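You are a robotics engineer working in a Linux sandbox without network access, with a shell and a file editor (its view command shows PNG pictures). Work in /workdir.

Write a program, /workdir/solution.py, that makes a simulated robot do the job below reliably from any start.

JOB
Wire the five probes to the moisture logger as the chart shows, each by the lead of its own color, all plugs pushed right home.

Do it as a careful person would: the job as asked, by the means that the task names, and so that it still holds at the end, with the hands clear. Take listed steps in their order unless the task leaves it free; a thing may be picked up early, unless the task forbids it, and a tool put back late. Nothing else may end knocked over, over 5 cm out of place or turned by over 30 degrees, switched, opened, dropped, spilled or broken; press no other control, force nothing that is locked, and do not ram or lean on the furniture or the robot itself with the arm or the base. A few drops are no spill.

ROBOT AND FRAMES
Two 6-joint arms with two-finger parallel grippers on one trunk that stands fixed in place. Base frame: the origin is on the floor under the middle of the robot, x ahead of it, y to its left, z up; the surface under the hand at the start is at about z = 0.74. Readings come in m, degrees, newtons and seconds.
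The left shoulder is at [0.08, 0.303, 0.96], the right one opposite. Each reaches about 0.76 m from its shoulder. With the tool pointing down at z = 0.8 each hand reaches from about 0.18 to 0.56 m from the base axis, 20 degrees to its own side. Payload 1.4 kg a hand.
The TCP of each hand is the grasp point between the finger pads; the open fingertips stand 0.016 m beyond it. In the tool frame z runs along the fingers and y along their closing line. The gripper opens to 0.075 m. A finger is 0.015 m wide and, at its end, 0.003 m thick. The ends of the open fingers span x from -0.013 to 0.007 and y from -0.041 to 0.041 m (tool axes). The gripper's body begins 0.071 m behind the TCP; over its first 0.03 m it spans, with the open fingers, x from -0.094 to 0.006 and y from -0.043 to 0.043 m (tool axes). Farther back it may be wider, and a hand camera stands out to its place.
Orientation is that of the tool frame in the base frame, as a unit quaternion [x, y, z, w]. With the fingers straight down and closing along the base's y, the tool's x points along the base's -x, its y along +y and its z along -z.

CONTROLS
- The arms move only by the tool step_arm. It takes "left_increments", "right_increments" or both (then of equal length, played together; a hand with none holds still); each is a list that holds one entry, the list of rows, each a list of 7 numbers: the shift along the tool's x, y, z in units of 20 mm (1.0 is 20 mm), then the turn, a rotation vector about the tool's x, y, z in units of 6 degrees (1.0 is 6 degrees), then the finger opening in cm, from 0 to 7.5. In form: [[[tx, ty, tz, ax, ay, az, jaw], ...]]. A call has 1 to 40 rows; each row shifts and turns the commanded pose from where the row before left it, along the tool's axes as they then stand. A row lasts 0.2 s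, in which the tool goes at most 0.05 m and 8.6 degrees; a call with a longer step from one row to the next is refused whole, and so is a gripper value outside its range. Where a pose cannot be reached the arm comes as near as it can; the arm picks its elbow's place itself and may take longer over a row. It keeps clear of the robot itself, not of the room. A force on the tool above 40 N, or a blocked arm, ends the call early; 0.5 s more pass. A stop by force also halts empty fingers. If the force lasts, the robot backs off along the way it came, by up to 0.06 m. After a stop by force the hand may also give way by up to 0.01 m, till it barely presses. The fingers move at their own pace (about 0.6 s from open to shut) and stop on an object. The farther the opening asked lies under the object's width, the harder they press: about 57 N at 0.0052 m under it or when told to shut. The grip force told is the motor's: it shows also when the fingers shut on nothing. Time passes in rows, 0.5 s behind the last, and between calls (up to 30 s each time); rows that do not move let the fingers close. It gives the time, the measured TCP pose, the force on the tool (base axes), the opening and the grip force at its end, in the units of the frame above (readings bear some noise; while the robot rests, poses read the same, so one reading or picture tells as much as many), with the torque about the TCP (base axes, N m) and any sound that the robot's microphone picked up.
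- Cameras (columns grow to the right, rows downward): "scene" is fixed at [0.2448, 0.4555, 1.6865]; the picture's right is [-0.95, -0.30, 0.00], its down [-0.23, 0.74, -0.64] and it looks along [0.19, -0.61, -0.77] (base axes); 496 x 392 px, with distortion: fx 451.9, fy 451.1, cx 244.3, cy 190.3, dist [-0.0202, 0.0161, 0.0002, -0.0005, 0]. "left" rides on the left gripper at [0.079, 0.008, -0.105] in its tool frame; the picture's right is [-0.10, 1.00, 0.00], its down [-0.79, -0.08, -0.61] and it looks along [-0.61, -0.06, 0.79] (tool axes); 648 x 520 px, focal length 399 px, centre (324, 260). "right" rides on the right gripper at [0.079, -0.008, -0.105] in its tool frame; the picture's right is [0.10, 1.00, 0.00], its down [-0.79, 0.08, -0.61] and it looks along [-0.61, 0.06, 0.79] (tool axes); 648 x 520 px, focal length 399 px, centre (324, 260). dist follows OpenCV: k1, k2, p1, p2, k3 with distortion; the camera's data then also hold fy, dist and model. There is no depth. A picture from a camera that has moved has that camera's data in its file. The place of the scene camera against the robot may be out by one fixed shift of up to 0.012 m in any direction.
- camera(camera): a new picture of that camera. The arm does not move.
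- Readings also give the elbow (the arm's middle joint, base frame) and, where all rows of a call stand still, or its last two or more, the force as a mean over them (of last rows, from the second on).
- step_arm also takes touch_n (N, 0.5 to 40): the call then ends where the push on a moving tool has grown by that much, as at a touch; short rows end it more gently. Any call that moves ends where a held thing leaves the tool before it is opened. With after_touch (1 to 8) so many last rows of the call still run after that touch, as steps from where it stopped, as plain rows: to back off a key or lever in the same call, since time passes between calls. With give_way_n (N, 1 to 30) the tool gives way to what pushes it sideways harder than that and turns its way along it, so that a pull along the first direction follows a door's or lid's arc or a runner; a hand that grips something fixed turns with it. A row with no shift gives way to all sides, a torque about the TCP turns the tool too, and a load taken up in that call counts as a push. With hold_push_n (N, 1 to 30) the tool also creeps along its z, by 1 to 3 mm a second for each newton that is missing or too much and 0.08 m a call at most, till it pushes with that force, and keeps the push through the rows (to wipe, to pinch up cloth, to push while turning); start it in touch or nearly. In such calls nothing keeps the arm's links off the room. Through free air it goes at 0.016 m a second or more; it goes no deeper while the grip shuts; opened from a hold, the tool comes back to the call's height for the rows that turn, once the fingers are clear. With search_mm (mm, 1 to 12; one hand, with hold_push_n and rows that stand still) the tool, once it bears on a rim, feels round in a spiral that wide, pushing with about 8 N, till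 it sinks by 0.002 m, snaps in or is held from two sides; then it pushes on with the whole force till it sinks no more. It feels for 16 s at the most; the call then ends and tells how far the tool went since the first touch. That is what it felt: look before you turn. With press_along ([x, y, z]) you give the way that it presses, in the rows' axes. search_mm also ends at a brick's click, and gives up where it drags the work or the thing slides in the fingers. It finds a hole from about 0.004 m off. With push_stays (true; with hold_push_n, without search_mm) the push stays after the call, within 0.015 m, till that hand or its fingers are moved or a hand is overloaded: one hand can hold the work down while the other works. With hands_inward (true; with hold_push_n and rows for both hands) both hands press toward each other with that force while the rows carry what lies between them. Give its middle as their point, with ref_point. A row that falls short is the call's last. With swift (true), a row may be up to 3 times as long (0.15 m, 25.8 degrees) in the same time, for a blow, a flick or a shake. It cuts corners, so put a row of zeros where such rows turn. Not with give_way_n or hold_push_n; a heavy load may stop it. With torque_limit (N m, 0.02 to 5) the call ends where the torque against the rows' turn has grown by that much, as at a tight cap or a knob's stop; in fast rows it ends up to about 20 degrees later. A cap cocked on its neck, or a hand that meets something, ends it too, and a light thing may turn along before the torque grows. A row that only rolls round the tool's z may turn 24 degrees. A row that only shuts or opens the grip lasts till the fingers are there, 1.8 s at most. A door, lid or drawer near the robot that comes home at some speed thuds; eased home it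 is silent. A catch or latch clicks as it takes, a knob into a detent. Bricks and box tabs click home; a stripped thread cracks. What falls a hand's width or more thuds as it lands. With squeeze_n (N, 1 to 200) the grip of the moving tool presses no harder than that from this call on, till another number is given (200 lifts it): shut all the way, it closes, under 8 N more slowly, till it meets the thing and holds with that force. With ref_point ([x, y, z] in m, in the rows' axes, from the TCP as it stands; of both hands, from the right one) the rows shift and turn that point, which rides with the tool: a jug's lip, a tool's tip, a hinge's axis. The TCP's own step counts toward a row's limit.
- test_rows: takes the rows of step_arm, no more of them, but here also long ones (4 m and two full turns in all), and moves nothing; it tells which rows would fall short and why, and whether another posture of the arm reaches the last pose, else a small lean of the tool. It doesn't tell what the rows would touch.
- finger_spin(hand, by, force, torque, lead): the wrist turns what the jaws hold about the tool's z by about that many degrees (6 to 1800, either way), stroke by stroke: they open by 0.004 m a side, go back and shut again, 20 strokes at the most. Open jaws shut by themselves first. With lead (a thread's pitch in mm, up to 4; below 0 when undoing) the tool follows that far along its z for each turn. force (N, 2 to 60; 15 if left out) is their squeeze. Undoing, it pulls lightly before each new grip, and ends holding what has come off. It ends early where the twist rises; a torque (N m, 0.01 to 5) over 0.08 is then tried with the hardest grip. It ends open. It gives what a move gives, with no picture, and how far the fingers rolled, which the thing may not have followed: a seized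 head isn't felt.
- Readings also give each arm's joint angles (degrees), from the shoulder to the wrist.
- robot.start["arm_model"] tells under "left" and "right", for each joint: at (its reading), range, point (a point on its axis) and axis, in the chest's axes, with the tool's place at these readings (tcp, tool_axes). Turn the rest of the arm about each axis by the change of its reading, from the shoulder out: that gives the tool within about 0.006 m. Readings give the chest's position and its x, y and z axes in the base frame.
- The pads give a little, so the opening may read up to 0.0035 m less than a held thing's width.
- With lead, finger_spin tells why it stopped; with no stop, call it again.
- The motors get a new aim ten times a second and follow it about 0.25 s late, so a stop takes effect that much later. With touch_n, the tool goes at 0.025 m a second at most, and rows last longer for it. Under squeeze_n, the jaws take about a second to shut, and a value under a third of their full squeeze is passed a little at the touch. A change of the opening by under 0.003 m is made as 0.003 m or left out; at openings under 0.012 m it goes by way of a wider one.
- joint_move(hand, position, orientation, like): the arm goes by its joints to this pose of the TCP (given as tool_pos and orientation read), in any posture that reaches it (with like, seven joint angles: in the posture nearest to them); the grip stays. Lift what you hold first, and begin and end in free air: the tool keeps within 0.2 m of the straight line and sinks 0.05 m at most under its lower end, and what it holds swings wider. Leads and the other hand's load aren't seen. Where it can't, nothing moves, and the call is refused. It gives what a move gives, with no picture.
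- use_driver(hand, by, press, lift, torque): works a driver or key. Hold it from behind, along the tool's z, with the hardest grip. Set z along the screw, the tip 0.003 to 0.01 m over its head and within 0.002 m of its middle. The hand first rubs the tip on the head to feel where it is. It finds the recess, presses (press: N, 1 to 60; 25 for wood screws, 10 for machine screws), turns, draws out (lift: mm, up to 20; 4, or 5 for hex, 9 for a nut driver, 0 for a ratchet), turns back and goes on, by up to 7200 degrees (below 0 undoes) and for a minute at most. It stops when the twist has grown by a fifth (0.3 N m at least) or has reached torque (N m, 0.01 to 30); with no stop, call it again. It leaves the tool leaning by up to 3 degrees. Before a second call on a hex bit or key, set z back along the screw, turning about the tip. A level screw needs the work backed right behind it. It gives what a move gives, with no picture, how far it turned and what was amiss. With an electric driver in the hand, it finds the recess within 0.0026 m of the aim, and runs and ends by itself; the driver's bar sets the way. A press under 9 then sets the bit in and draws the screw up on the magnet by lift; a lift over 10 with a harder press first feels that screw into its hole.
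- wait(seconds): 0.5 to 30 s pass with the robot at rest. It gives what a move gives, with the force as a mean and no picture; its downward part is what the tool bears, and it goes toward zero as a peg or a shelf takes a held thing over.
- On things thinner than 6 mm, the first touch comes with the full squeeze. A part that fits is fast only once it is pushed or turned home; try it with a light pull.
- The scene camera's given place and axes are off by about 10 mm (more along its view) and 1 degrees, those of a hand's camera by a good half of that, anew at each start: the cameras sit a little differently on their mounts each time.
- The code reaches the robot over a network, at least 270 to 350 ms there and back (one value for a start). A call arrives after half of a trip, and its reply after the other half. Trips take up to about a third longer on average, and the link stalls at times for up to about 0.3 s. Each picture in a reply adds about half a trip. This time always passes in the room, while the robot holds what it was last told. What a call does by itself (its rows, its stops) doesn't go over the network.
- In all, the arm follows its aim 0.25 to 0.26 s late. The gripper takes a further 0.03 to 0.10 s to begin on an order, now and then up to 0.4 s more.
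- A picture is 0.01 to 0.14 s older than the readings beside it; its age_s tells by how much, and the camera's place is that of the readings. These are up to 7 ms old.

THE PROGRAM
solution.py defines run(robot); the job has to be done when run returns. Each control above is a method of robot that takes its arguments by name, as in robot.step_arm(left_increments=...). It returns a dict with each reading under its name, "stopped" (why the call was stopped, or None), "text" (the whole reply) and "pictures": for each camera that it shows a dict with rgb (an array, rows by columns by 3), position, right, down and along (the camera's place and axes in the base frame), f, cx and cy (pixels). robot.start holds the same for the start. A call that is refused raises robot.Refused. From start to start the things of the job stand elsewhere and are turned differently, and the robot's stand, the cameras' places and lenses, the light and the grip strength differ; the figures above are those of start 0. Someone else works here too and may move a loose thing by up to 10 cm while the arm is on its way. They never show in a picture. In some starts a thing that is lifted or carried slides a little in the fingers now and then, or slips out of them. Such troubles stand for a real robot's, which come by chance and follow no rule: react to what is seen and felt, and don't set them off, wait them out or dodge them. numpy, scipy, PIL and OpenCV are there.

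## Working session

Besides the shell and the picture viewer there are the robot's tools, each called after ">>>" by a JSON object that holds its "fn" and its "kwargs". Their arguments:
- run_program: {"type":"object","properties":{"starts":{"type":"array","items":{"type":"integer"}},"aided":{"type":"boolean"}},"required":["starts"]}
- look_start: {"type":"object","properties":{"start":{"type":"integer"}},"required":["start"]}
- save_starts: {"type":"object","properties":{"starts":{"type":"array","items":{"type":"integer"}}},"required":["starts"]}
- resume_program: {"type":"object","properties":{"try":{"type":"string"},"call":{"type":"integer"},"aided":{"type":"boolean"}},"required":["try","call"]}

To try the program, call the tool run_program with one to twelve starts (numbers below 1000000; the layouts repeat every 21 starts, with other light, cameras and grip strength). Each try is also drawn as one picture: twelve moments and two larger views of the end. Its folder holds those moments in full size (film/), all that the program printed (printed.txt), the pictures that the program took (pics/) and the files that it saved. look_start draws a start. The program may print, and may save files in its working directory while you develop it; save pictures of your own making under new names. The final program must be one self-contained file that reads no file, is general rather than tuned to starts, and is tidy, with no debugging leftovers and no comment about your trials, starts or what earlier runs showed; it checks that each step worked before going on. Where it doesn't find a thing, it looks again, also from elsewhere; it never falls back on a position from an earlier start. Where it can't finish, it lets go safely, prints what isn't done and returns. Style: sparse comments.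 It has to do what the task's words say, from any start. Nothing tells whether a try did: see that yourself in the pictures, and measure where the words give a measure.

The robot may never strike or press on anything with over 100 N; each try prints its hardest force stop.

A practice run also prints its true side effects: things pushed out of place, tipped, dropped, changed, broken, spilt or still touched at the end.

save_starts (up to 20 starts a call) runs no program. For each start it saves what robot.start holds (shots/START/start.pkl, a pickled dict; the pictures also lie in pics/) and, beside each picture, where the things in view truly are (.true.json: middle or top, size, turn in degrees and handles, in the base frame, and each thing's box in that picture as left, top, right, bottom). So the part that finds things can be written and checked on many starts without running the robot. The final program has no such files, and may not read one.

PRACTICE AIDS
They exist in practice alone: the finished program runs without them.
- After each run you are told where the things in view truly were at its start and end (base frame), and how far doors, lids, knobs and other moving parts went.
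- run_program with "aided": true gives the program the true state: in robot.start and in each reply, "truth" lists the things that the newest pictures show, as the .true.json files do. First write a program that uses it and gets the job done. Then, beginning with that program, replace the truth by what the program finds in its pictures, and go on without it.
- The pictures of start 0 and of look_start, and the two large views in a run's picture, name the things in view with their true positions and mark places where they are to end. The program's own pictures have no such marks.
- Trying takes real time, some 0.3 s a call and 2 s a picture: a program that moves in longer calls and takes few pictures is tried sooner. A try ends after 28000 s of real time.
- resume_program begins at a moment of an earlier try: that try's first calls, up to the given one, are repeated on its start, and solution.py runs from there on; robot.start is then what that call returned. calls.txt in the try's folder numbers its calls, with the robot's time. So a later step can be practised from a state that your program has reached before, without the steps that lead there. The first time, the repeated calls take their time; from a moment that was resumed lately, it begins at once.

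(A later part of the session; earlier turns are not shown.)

```bash
cd /workdir && wc -l src/*.py && cat build.sh && cat param && cat src/core.py src/dbg.py src/view.py src/arm.py
```

```text
   186 src/arm.py
   254 src/bench.py
   166 src/core.py
    68 src/dbg.py
    36 src/e20.py
    41 src/e21.py
    15 src/e25.py
    26 src/e27.py
    13 src/e28.py
    16 src/e30.py
   689 src/job.py
    89 src/motion0.py
   396 src/plan.py
   342 src/see.py
   129 src/view.py
  2466 total
#!/bin/bash
cd /workdir; cat src/core.py src/dbg.py src/view.py src/arm.py src/see.py src/bench.py src/plan.py src/job.py $@ > solution.py; python3 -c "import ast;ast.parse(open('solution.py').read())"
{'resume':'/workdir/runs/034_start47/ck103.pkl','limit':200,'only':['blue']}
import collections
import functools
import itertools

import cv2
import numpy as np
from scipy.optimize import least_squares
from scipy.sparse.csgraph import dijkstra, minimum_spanning_tree
from scipy.spatial import KDTree
from scipy.spatial.transform import Rotation as Rot

UP = np.array([0.0, 0.0, 1.0])
JOINTS = [0, 1, 3, 4, 5, 6]
LAG_RISING = np.radians([0.24, 1.07, 0.72, 0.64, 0.66, 0.53])
LAG_FALLING = np.radians([-0.28, -1.06, -1.1, -0.68, -0.66, -0.58])
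BACKLASH = np.radians([0.2, 0, 0, 0, 0, 0])
STIFFNESS = np.array([80.0, 80, 80, 10, 10, 10])
# A finger in sections along the tool's z: z, x of its sloping flank, thickness.
FINGER = [(0.016, -0.004, 0.003), (0.0, -0.016, 0.006), (-0.03, -0.042, 0.016), (-0.054, -0.094, 0.028)]
FINGERTIPS = np.array([[0.0024, -0.0411, 0.016], [0.0024, 0.0411, 0.016]])

TABLE, PORT_Z, PROBE_TOP, SOCKET_Z = 0.74, 0.7853, 0.79, 0.81
PORT_PITCH, PORT_RADIUS, PORT_SETBACK, SOCKET_RADIUS = 0.0454, 0.0095, 0.004, 0.014
PLUG_RADIUS, PLUG_HALF, PIN_RADIUS, PIN_LENGTH = 0.0065, 0.0142, 0.002, 0.014
MAP_CORNER, MAP_SIZE, MAP_CELL = np.array([0.1, -1.1]), (230, 550), 0.004
CORD_RADIUS, CORD_LENGTH, LEAD_LENGTH, LANE_STEP = 0.002, 0.426, 0.53, 0.025
PINCH, LEVER, STEEPEST = np.array([-0.001, 0.0, 0.0095]), 0.033, 66
HOVER, TRAVEL_Z, HOIST_Z = 0.06, 0.89, 1.39
COLOURS = ("blue", "green", "yellow", "white", "red")
ENDS = ("port", "probe")

Lay = collections.namedtuple("Lay", "cost poses roll line", defaults=[None] * 3)
Grasp = collections.namedtuple("Grasp", "cost arm centre axis part tilt opening angles which", defaults=[None] * 8)
# The parts by which a lead is taken; the neck is the raised cord just behind a plug.
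Part = collections.namedtuple("Part", "radius height setback squeeze openings")
PLUG = Part(PLUG_RADIUS, PLUG_RADIUS, 0, 200, (0.0098, 0.0142))
NECK = Part(0.003, 0.006, 0.026, 12, (0.0008, 0.0142))
CORD = Part(CORD_RADIUS, CORD_RADIUS, 0, 8, (0.0008, 0.0052))


def unit(v):
    v = np.asarray(v, float)
    return v / max(np.linalg.norm(v), 1e-12)


def norm(v):
    return float(np.linalg.norm(v))


def turn(v):
    return cv2.Rodrigues(np.asarray(v, float))[0]


def turn_of(R):
    return Rot.from_matrix(R).as_rotvec()


def heading(deg):
    return np.array([np.cos(np.radians(deg)), np.sin(np.radians(deg)), 0.0])


def frame(z, x):
    """Axes with the given z and with x as near to the given one as can be."""
    z = unit(z)
    x = unit(x - np.dot(x, z) * z)
    return np.column_stack([x, np.cross(z, x), z])


def wrap(angle):
    return (angle + np.pi) % (2 * np.pi) - np.pi


def flat(v):
    return np.asarray(v, float) * [1, 1, 0]


def at_height(p, z):
    return flat(p) + UP * z


def lengths(v):
    return np.linalg.norm(v, axis=-1)


def other(end):
    return ENDS[end == ENDS[0]]


def shortfall(value, wanted):
    return np.maximum(wanted - value, 0)


def distances(points, others):
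    return KDTree(np.vstack([*others, [9, 9, 9]])).query(points)[0]


def circle(radius, count=36):
    angle = np.linspace(0, 2 * np.pi, count, endpoint=False)
    return radius * np.column_stack([np.cos(angle), np.sin(angle), 0 * angle])


def turns(axis, angles):
    return Rot.from_rotvec(np.multiply.outer(np.atleast_1d(angles), axis)).as_matrix()


class Kinematics:
    """A base yaw, three parallel pitch joints, a wrist yaw and a roll."""

    def __init__(self, start, side):
        model = start["arm_model"][side]
        chest = np.array(start["chest position"])
        self.at = np.radians(model["at"])[JOINTS]
        self.range = np.radians(model["range"])[JOINTS]
        self.point = np.array(model["point"])[JOINTS] + chest
        self.axis = np.array([unit(model["axis"][k]) for k in JOINTS])
        self.tcp = np.array(model["tcp"]) + chest
        self.axes = Rot.from_matrix(np.array(model["tool_axes"]).T).as_matrix()
        wrist = self.point[5] + self.axis[5] * np.dot(self.point[4] - self.point[5], self.axis[5])
        self.wrist = self.axes.T @ (wrist - self.tcp)
        outward = np.cross(self.axis[1], UP)
        self.bearing = np.arctan2(outward[1], outward[0])
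        chain = np.vstack([self.point[1:4], wrist]) - self.point[0]
        chain = chain @ outward - 1j * chain[:, 2]
        self.shoulder, self.links = chain[0], np.diff(chain)
        self.range[2] = self.at[2] - np.angle(self.links[1] / self.links[0]) + 0.35, self.range[2, 1] - 0.17
        self.range[4] += 0.2, -0.2
        self.pitch = np.arctan2(-self.axes[2, 2], self.axes[:, 2] @ outward)
        self.yaw = np.arcsin(self.axes[:, 2] @ self.axis[1])
        self.yaw_sign = np.sign(np.cross(self.axis[4], self.axes[:, 2]) @ self.axis[1])

    def forward(self, q):
        """The tool's position and axes, and a point on each joint's axis."""
        R, t = np.eye(3), np.zeros(3)
        points = np.empty((6, 3))
        for i, d in enumerate(q - self.at):
            points[i] = R @ self.point[i] + t
            R = R @ turn(self.axis[i] * d)
            t = points[i] - R @ self.point[i]
        return R @ self.tcp + t, R @ self.axes, points

    def inverse(self, p, R):
        """Joint angles for one pose or many; the elbow is straight where the arm is too short."""
        single = np.ndim(R) == 2 and np.ndim(p) == 1
        R = np.reshape(R, (-1, 3, 3))
        w = p + R @ self.wrist - self.point[0]
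        R = np.broadcast_to(R, (len(w), 3, 3))
        z = R[:, :, 2]
        bearing = np.arctan2(w[:, 1], w[:, 0])
        c, s = np.cos(bearing), np.sin(bearing)
        pitch = wrap(np.arctan2(-z[:, 2], z[:, 0] * c + z[:, 1] * s) - self.pitch)
        upper, fore, last = self.links
        span = np.hypot(w[:, 0], w[:, 1]) - 1j * w[:, 2] - self.shoulder - last * np.exp(1j * pitch)
        cosine = (abs(span) ** 2 - abs(upper) ** 2 - abs(fore) ** 2) / (2 * abs(upper * fore))
        elbow = np.arccos(np.clip(cosine, -1, 1)) - np.angle(fore / upper)
        lift = np.angle(span / (upper + fore * np.exp(1j * elbow)))
        yaw = (np.arcsin(np.clip(z[:, 1] * c - z[:, 0] * s, -1, 1)) - self.yaw) * self.yaw_sign
        swivel = wrap(bearing - self.bearing)
        rest = (turns(UP, swivel) @ turns(self.axis[1], pitch) @ turns(self.axis[4], yaw)).transpose(0, 2, 1)
        roll = Rot.from_matrix(rest @ R @ self.axes.T).as_rotvec() @ self.axis[5]
        q = np.column_stack([swivel * self.axis[0, 2], lift, elbow, pitch - lift - elbow, yaw, roll])
        q = wrap(q + self.at)
        return q[0] if single else q

    def margin(self, q):
        """Degrees to the nearest joint stop; a straight elbow and a sideways wrist count as stops."""
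        return np.degrees(np.minimum(q - self.range[:, 0], self.range[:, 1] - q)).min(axis=-1)


import os, pickle, time
np.set_printoptions(precision=1,suppress=True,linewidth=250)
_LOG=open('log.txt','w') if not globals().get('OFFLINE') else None
_N=[0,0]
PARAM=eval(open('/workdir/param').read().strip() or '{}') if not globals().get('OFFLINE') else {}
RESUME=PARAM.get('resume')
VIEWS=[]
TRUTH={}
def log(*a):
    print(*a,file=_LOG,flush=True)
class Spy:
    def __init__(s,robot): s.r=robot; s.start=robot.start; s.Refused=robot.Refused
    def __getattr__(s,name):
        def f(**k):
            _N[0]+=1
            if _N[0]>PARAM.get('limit',1500): raise SystemError('limit')
            r=getattr(s.r,name)(**k)
            if name=='step_arm': _N[1]=_N[0]
            if name=='camera' and k['camera']!='scene':
                s.last=r; TRUTH['now']=r.get('truth',[]); TRUTH['pic']=r['pictures'][k['camera']]
            return r
        return f
def trace(x,reply=None):
    if reply is None:
        x.n=_N[0]; x.truth=TRUTH.get('now'); x.picture=TRUTH.get('pic')
        VIEWS.append(dict(n=x.n,side=x.arm.side,opening=x.opening,errors=x.arm.errors.copy(),truth=x.truth,q=x.q,held=x.held,picture={k:v for k,v in x.picture.items() if k!='rgb'}))
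        log(f'#{_N[0]} pic',x.arm.side,'p',x.p*1000)
    else:
        extra=[l for l in reply['text'].split('\n') if not any(w in l[:24] for w in ('t:','_tool_pos','_orientation','_ft_','_opening','_finger','_joint','_elbow','chest','_mean','joints allow','stops so')) or l.startswith('stopped')]
        log(f'#{_N[0]}',x.side,'t',reply['t'],'p',1000*x.pose()[0],'lag',np.degrees(x.kin.inverse(*x.aim)-x.q),'F',np.array(reply[x.side+'_ft_force']),'open',round(x.opening*1000,1),reply[x.side+'_finger_force'],'elbow',reply[x.side+'_joint angles'][3],round(np.degrees(x.q[2]),1),extra or '')
def dump(job):
    pickle.dump(dict(views=VIEWS,start={k:v for k,v in job.robot.start.items()},errors={a.side:a.errors for a in job.arms},mounts={a.side:a.mount for a in job.arms},bench={k:v for k,v in job.bench.__dict__.items()}),open('state.pkl','wb'))
def true_plugs(view,colour):
    out=[]
    for t in view.truth or []:
        if t['name']==colour+' probe plug': out.append(t)
    return out
def true_held(view,colour):
    T=true_plugs(view,colour)
    if not T: return ''
    t=min(T,key=lambda t:norm(np.array(t['centre'])-view.p))
    return f"true {t['centre']} tilt {t['tilt']} yaw {t['yaw']}"
def checkpoint(job):
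    log('CHECKPOINT',_N[1])
    pickle.dump(dict(start=dict(job.robot.start),n=_N[1],busy=job.busy and job.busy.side,bench=job.bench.__dict__,arms=[{k:v for k,v in a.__dict__.items() if k not in ('robot','kin')} for a in job.arms]),open(f'ck{_N[1]}.pkl','wb'))
def restore(robot):
    S=pickle.load(open(RESUME,'rb')); spy=Spy(robot); spy.start=S['start']; job=Job(spy); _N[0]=_N[1]=S['n']
    job.bench.__dict__.update(S['bench'])
    if PARAM.get('only'): job.order=lambda:[c for c in PARAM['only'] if job.open_ends(c)]; job.verify=lambda:None
    for a,d in zip(job.arms,S['arms']):
        a.__dict__.update(d)
        if a.side==S['busy']: job.busy=a
    return job
def true_alpha(view,colour):
    T=true_plugs(view,colour)
    if not T: return ''
    t=min(T,key=lambda t:norm(np.array(t['centre'])-view.p))
    A=np.arange(-30,130,0.5); ax=np.column_stack([np.sin(np.radians(A)),0*A,np.cos(np.radians(A))])
    tilt=np.degrees(np.arccos(-(ax@view.R.T)[:,2])); tilt=np.minimum(tilt,180-tilt); e=abs(tilt-t['tilt'])
    k=[i for i in range(1,len(A)-1) if e[i]<=e[i-1] and e[i]<e[i+1] and e[i]<3]
    return 'TRUE '+'/'.join('%.0f'%A[i] for i in k)
def true_all(view,colour,job):
    T=view.truth or []
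    lg=[t for t in T if 'logger' in t['name']]
    if lg and view.arm is job.nearest(job.bench.ports()[2]): TRUTH['off']=flat(job.bench.boxes()[0][0]-lg[0]['centre'])
    return 'TRUE '+' '.join(str((np.array(t['centre'])+TRUTH.get('off',0))*1000)+str(t['tilt']) for t in true_plugs(view,colour))


class View:
    """A picture of a hand camera, placed by that arm's calibration."""

    def __init__(self, picture, arm):
        self.arm, self.q, self.opening, self.held = arm, arm.q + arm.slack, arm.opening, arm.held
        self.rgb = np.ascontiguousarray(picture["rgb"][..., :3])
        self.focal, self.centre = float(picture["f"]), np.array([picture["cx"], picture["cy"]], float)
        self.size = np.array(self.rgb.shape[1::-1])
        self.tone = np.log(cv2.GaussianBlur(self.rgb.astype(np.float32), (0, 0), 0.7) + 8)
        self.warm, self.cool = self.tone[..., 0] - self.tone[..., 1], self.tone[..., 2] - self.tone[..., 1]
        self.bright = self.tone.max(axis=2)
        self.table = (self.warm < -0.17) & (self.cool > -0.3) & (self.cool < 0.12)
        self.level = np.median(self.bright[self.table]) if self.table.any() else 4.5
        self.place()

    def place(self):
        self.p, self.R = self.arm.pose(self.q)
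        self.origin, self.axes = self.arm.eye(self.p, self.R)
        hidden = np.zeros(self.rgb.shape[:2], np.uint8)
        parts = [[(x, y, z) for x in (0.007, -0.094) for y in (-0.09, 0.09) for z in (-0.054, -0.1)]]
        for sign in (-1, 1):
            cuts = [[(x, sign * (self.opening / 2 + y), z) for x in (0.007, flank) for y in (0, thick + 0.002)]
                    for z, flank, thick in FINGER]
            parts += [a + b for a, b in zip(cuts, cuts[1:])]
        if self.held is not None:
            tip, axis = self.held[:2]
            ring = circle(1.0, 12) @ frame(axis, np.array([0.0, 1, 0])).T
            for radius, ends in ((PIN_RADIUS, (0, PIN_LENGTH)), (PLUG_RADIUS, (PIN_LENGTH, 0.06))):
                parts.append(np.vstack([tip - end * axis + radius * ring for end in ends]))
        for part in parts:
            cv2.fillConvexPoly(hidden, cv2.convexHull(np.int32(self.project(self.p + np.array(part) @ self.R.T))), 1)
        self.free = cv2.dilate(hidden, np.ones((5, 5), np.uint8)) == 0

    def project(self, points):
        c = (points - self.origin) @ self.axes
        return c[..., :2] / np.maximum(c[..., 2:], 1e-3) * self.focal + self.centre

    def rays(self, uv):
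        return (np.asarray(uv, float) - self.centre) / self.focal @ self.axes[:, :2].T + self.axes[:, 2]

    def on_plane(self, uv, z):
        d = self.rays(uv)
        return self.origin + d * (z - self.origin[2]) / np.minimum(d[..., 2:], -1e-3)

    def inside(self, uv, margin=0):
        return np.all((uv >= margin) & (uv < self.size - 1 - margin), axis=-1)

    def shows(self, points):
        uv = self.project(points)
        return self.inside(uv, 2) & (sample(self.free, uv) > 0.5)

    def shade(self, colour):
        """An image that is above zero where the picture has that colour."""
        warm, cool = self.warm, self.cool
        if colour == "white":
            terms = [0.2 - abs(warm), 0.2 - abs(cool + 0.04), self.bright - self.level - 0.2]
        else:
            terms = {"blue": [cool - 0.25], "green": [-cool - 0.3, -warm - 0.25], "red": [warm - 0.45, cool + 0.45],
                     "yellow": [-cool - 0.42, warm + 0.2, 0.27 - warm],
                     "wood": [warm - 0.15, -cool - 0.15]}[colour]
        return np.min(terms, axis=0)

    def tint(self, colour):
        """An image that goes evenly from 0 on the table to about 1 on a lead of that colour."""
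        if colour == "white":
            return 0.8 * (self.bright - self.level) + 1.2 * (self.warm + 0.37)
        if colour == "red":
            return (self.warm + 0.37) / 1.4
        return (self.cool + 0.06) / {"blue": 0.65, "green": -0.55, "yellow": -0.8}[colour]

    def from_above(self, z, cell=0.001):
        """Points of a level grid under the camera, and where each lies in the picture."""
        half = 1.25 * max(self.origin[2] - z, 0.02)
        steps = np.arange(-half, half, cell)
        points = np.dstack(np.meshgrid(steps, steps, [0.0], indexing="ij")) + at_height(self.origin, z)
        return points, self.project(points)


def camera_axes(picture):
    return Rot.from_matrix(np.column_stack([picture[k] for k in ("right", "down", "along")])).as_matrix()


def sample(image, uv):
    places = np.clip(uv, -9, 9999).astype(np.float32).reshape(-1, 2)
    grid = np.resize(places, (max(-(-len(places) // 1000), 1), 1000, 2))
    out = cv2.remap(np.float32(image), grid, None, cv2.INTER_LINEAR, borderMode=cv2.BORDER_REPLICATE)
    return out.reshape((-1,) + image.shape[2:])[:len(places)].reshape(np.shape(uv)[:-1] + image.shape[2:])


def peaks(score, least, size):
    score = np.float32(score)
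    return np.nonzero((score > least) & (score == cv2.dilate(score, np.ones((size, size), np.uint8))))


def hoop(*radii):
    n = max(radii)
    kernel = np.zeros((2 * n + 1, 2 * n + 1), np.uint8)
    for radius in radii:
        kernel[tuple(np.rint(circle(radius, 24)[:, :2].T + n).astype(int))] = 1
    return kernel


def fit_outline(view, image, outline, x, spread, reaches=(6, 3, 2), least=0.1):
    """Move a model until its outline lies on edges of the image.

    outline(x) gives points of the outline and points just outside them, where the image is lower;
    spread is how far each of the model's numbers may be off. Returns x and which points lie on an edge.
    """
    x = first = np.array(x, float)
    for reach in reaches:
        uv, outer = (view.project(points) for points in outline(x))
        normal = (outer - uv) / np.maximum(lengths(outer - uv), 1e-9)[:, None]
        steps = np.arange(-reach - 1, reach + 1.01, 0.5)
        profile = sample(image, uv[:, None] + steps[:, None] * normal[:, None])
        drop = profile[:, :-4] - profile[:, 4:]
        weight = np.maximum(drop - 0.7 * drop.max(axis=1, keepdims=True), 0) ** 2 + 1e-12
        weight *= np.abs(np.arange(drop.shape[1]) - drop.argmax(axis=1)[:, None]) <= 3
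        shift = weight @ steps[2:-2] / weight.sum(axis=1)
        seen = (drop.max(axis=1) > least) & view.inside(uv, 3)
        edge = np.sum(uv * normal, axis=1) + shift

        def misses(y):
            return np.sum(view.project(outline(y)[0]) * normal, axis=1) - edge

        x = least_squares(lambda y: np.r_[misses(y)[seen], (y - first) / spread], x, x_scale=spread,
                          loss="cauchy", f_scale=max(0.6, reach / 4), max_nfev=12).x
    return x, seen & (np.abs(misses(x)) < 1.0)


class Arm:
    """One arm. Its poses are true ones: the readings as corrected by the calibration."""

    def __init__(self, robot, side):
        self.robot, self.side = robot, side
        self.sign = 1 if side == "left" else -1
        self.kin = Kinematics(robot.start, side)
        self.base = flat(self.kin.point[0])
        self.errors, self.slack, self.snapped = np.zeros(15), np.zeros(6), False
        self.read(robot.start)
        self.aim = self.told
        self.jaw, self.mount, self.held, self.tether = 7.5, None, None, None

    def read(self, reply):
        side = self.side
        self.told = np.array(reply[side + "_tool_pos"]), Rot.from_quat(reply[side + "_orientation"]).as_matrix()
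        self.q = self.kin.inverse(*self.told)
        self.flipped = np.radians(reply[side + "_joint angles"][3]) < self.kin.range[2, 0] - 0.35
        self.opening = reply[side + "_opening"]
        self.snapped = self.snapped or "snap" in reply["text"]

    def pose(self, q=None):
        p, R, _ = self.kin.forward((self.q + self.slack if q is None else q) + self.errors[:6])
        return p + self.errors[12:], R

    def eye(self, p, R):
        return p + R @ (self.mount[0] + self.errors[6:9]), R @ turn(self.errors[9:12]) @ self.mount[1]

    def joints(self, p, R):
        return self.kin.inverse(p - self.errors[12:], R) - self.errors[:6]

    def margin(self, p, R):
        return self.kin.margin(self.joints(p, R))

    def upright(self, p, toward, lean=0.0):
        """Fingers down, the camera to one side, then leant so that the fingers point away from the base."""
        return turn(np.cross(unit(flat(p) - self.base), UP) * np.radians(lean)) @ frame(-UP, toward)

    def look(self):
        picture = self.robot.camera(camera=self.side)["pictures"][self.side]
        if self.mount is None:
            p, R = self.told
            self.mount = R.T @ (picture["position"] - p), R.T @ camera_axes(picture)
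        view = View(picture, self)
        trace(view)
        return view

    def play(self, track, rest=2, **options):
        """Command a row of joint angles, as finely as the rows ask. False if the arm was stopped."""
        poses, last = [], self.kin.inverse(*self.aim)
        for q in track:
            probe = [self.kin.forward(last + (q - last) * u)[:2] for u in np.linspace(0, 1, 9)]
            need = max(max(norm(b[0] - a[0]) / 0.036, np.degrees(norm(turn_of(a[1].T @ b[1]))) / 7)
                       for a, b in zip(probe, probe[1:]))
            count = max(int(np.ceil(8 * need)), 1)
            poses += [self.kin.forward(last + (q - last) * k / count)[:2] for k in range(1, count + 1)]
            last = q
        poses += (poses[-1:] or [self.aim]) * rest
        for k in range(0, len(poses), 40):
            rows = []
            for p, R in poses[k:k + 40]:
                shift, spin = self.aim[1].T @ (p - self.aim[0]), np.degrees(turn_of(self.aim[1].T @ R))
                rows.append([float(v) for v in (*shift / 0.02, *spin / 6, self.jaw)])
                self.aim = p, R
            reply = self.robot.step_arm(**{self.side + "_increments": [rows]}, **options)
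            self.read(reply)
            trace(self, reply)
            lag = self.kin.inverse(*self.aim) - self.q
            self.slack = np.where(abs(lag) > np.radians(0.15), -BACKLASH * np.sign(lag), self.slack)
            if reply["stopped"] or "out of reach" in reply["text"] or self.flipped:
                self.settle()
                return False
        return True

    def settle(self):
        """Make the commanded pose known again, with the elbow up, after a call that ended early."""
        q = np.clip(self.q, *self.kin.range.T)
        p, R = self.aim = self.kin.forward(q)[:2]
        try:
            self.read(self.robot.joint_move(hand=self.side, position=p.tolist(), like=np.insert(np.degrees(q), 2, 0).tolist(),
                                            orientation=Rot.from_matrix(R).as_quat().tolist()))
        except self.robot.Refused as refusal:
            log('! refused', refusal)
            self.aim = self.told

    def leading(self, track):
        """The aims that bring the joints, which lag by their friction, along a track."""
        aims, q, aim = [], self.q + self.slack, self.kin.inverse(*self.aim)
        for target in track:
            moves = np.abs(target - q) > np.radians(0.08)
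            aim = np.where(moves, target + np.where(target > q, LAG_RISING + BACKLASH, LAG_FALLING - BACKLASH), aim)
            q = np.where(moves, target, q)
            aims.append(aim)
        return aims

    def line(self, start, end, step):
        (p0, R0), (p1, R1) = start, end
        spin = turn_of(R0.T @ R1)
        count = int(np.ceil(max(norm(p1 - p0) / step, np.degrees(norm(spin)) / 6, 1)))
        return [(p0 + (p1 - p0) * k / count, R0 @ turn(spin * k / count)) for k in range(1, count + 1)]

    def follow(self, poses, rest=2):
        track = [self.joints(*pose) for pose in poses]
        return self.play(self.leading([q for q in track if self.kin.margin(q) > -3]), rest)

    def move(self, p, R=None, step=0.025, rest=2):
        now = self.pose()
        return self.follow(self.line(now, (p, now[1] if R is None else R), step), rest)

    def travel(self, p, R):
        """Go up, across above all that stands on the table, and down; higher where a held lead would hang slack."""
        def raised(p, R):
            rise = max(TRAVEL_Z - hand_at(p, R, self.opening)[:, 2].min(), 0)
            lifts = [rise]
            if self.tether is not None:
                taut = self.tether[2] + np.sqrt(max(0.3 ** 2 - norm(flat(p - self.tether)) ** 2, 0))
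                lifts = np.linspace(max(min(taut, 1.06) - p[2], rise), rise, 4)
            inward = unit(self.base - flat(p))
            places = np.array([p + lift * UP + k * rise * inward for k in np.arange(0, 1.01, 0.1) for lift in lifts])
            return places[np.minimum(self.margin(places, R), 2).argmax()], R

        now = self.pose()
        first, last = raised(*now), raised(p, R)
        track = np.linspace(self.joints(*first), self.joints(*last), 40)
        if self.kin.margin(track[-1]) < -3:
            return False
        count = np.degrees(np.abs(track[-1] - track[0]) * [1.5, 1.5, 1.5, 1, 1, 1]).max() / 6
        across = [raised(*self.pose(q)) for q in np.linspace(track[0], track[-1], int(count) + 2)[1:]]
        return self.follow(self.line(now, first, 0.03) + across + self.line(last, (p, R), 0.025))

    def inch(self, step, rows=1):
        """Turn joints by small angles against their friction; the others get an aim that leaves them where they are."""
        lag = np.where(step > 0, LAG_RISING, LAG_FALLING)
        lead = (self.kin.inverse(*self.aim) - self.q) / lag
        lead = lag * np.where(lead > 0.4, np.minimum(lead, 2), 0.9)
        aim = np.where(abs(step) > 0.001, step + lead + BACKLASH * np.sign(step) + self.slack, (LAG_RISING + LAG_FALLING) / 2)
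        return self.play([self.q + aim - step * rest for rest in np.linspace(0, 1, rows)[::-1]])

    def tip(self, pose=None):
        """The tip of the held plug, or else of the fingers."""
        p, R = pose or self.pose()
        return p + R @ (FINGERTIPS.mean(axis=0) if self.held is None else self.held[0])

    def jacobian(self):
        p, R, points = self.kin.forward(self.q)
        axes = np.array([turn_of(self.kin.forward(self.q + 1e-3 * step)[1] @ R.T) for step in np.eye(6)]) / 1e-3
        return np.cross(axes, self.tip((p, R)) - points).T

    def rise(self, height):
        """Move the tip up or down by the shoulder alone, along an arc that friction cannot bend."""
        z = self.tip()[2]
        self.inch(np.eye(6)[1] * height / self.jacobian()[2, 1])
        return self.tip()[2] - z

    def touch_down(self, z, known):
        """Lower the held tip onto a surface at about that height, or at just that height if it is known."""
        self.rise(z - 0.003 - self.tip()[2])
        for _ in range(6):
            if (known and self.tip()[2] < z + 0.0006) or self.rise(-0.004) > -0.002:
                break

    def steer(self, target):
        """Move the held tip by the wrist alone onto the shoulder's arc through the target."""
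        for _ in range(4):
            step, jacobian = np.zeros(6), self.jacobian()
            step[3:5] = np.linalg.solve(jacobian[:, [1, 3, 4]], target - self.tip())[1:]
            log('  steer', np.degrees(step[3:5] * 10))
            if norm(jacobian @ step) < 0.0004:
                break
            self.inch(np.clip(step, -0.04, 0.04), 4)

    def press(self, force, rows=1, q=None):
        """Aim the joints so far beyond where they stand that the held tip bears with this force."""
        spring = force @ self.jacobian() / STIFFNESS
        q = self.q if q is None else q
        aim = q + spring + np.clip(2 * spring + 10 * (q - self.q), LAG_FALLING, LAG_RISING)
        return self.play(np.linspace(self.kin.inverse(*self.aim), aim, rows + 1)[1:], 1)

    def grip(self, jaw, rest=1, **options):
        self.jaw = jaw
        return self.play([], rest, **options)

    def holds(self, part=NECK):
        return part.openings[0] < self.opening < part.openings[1]
```

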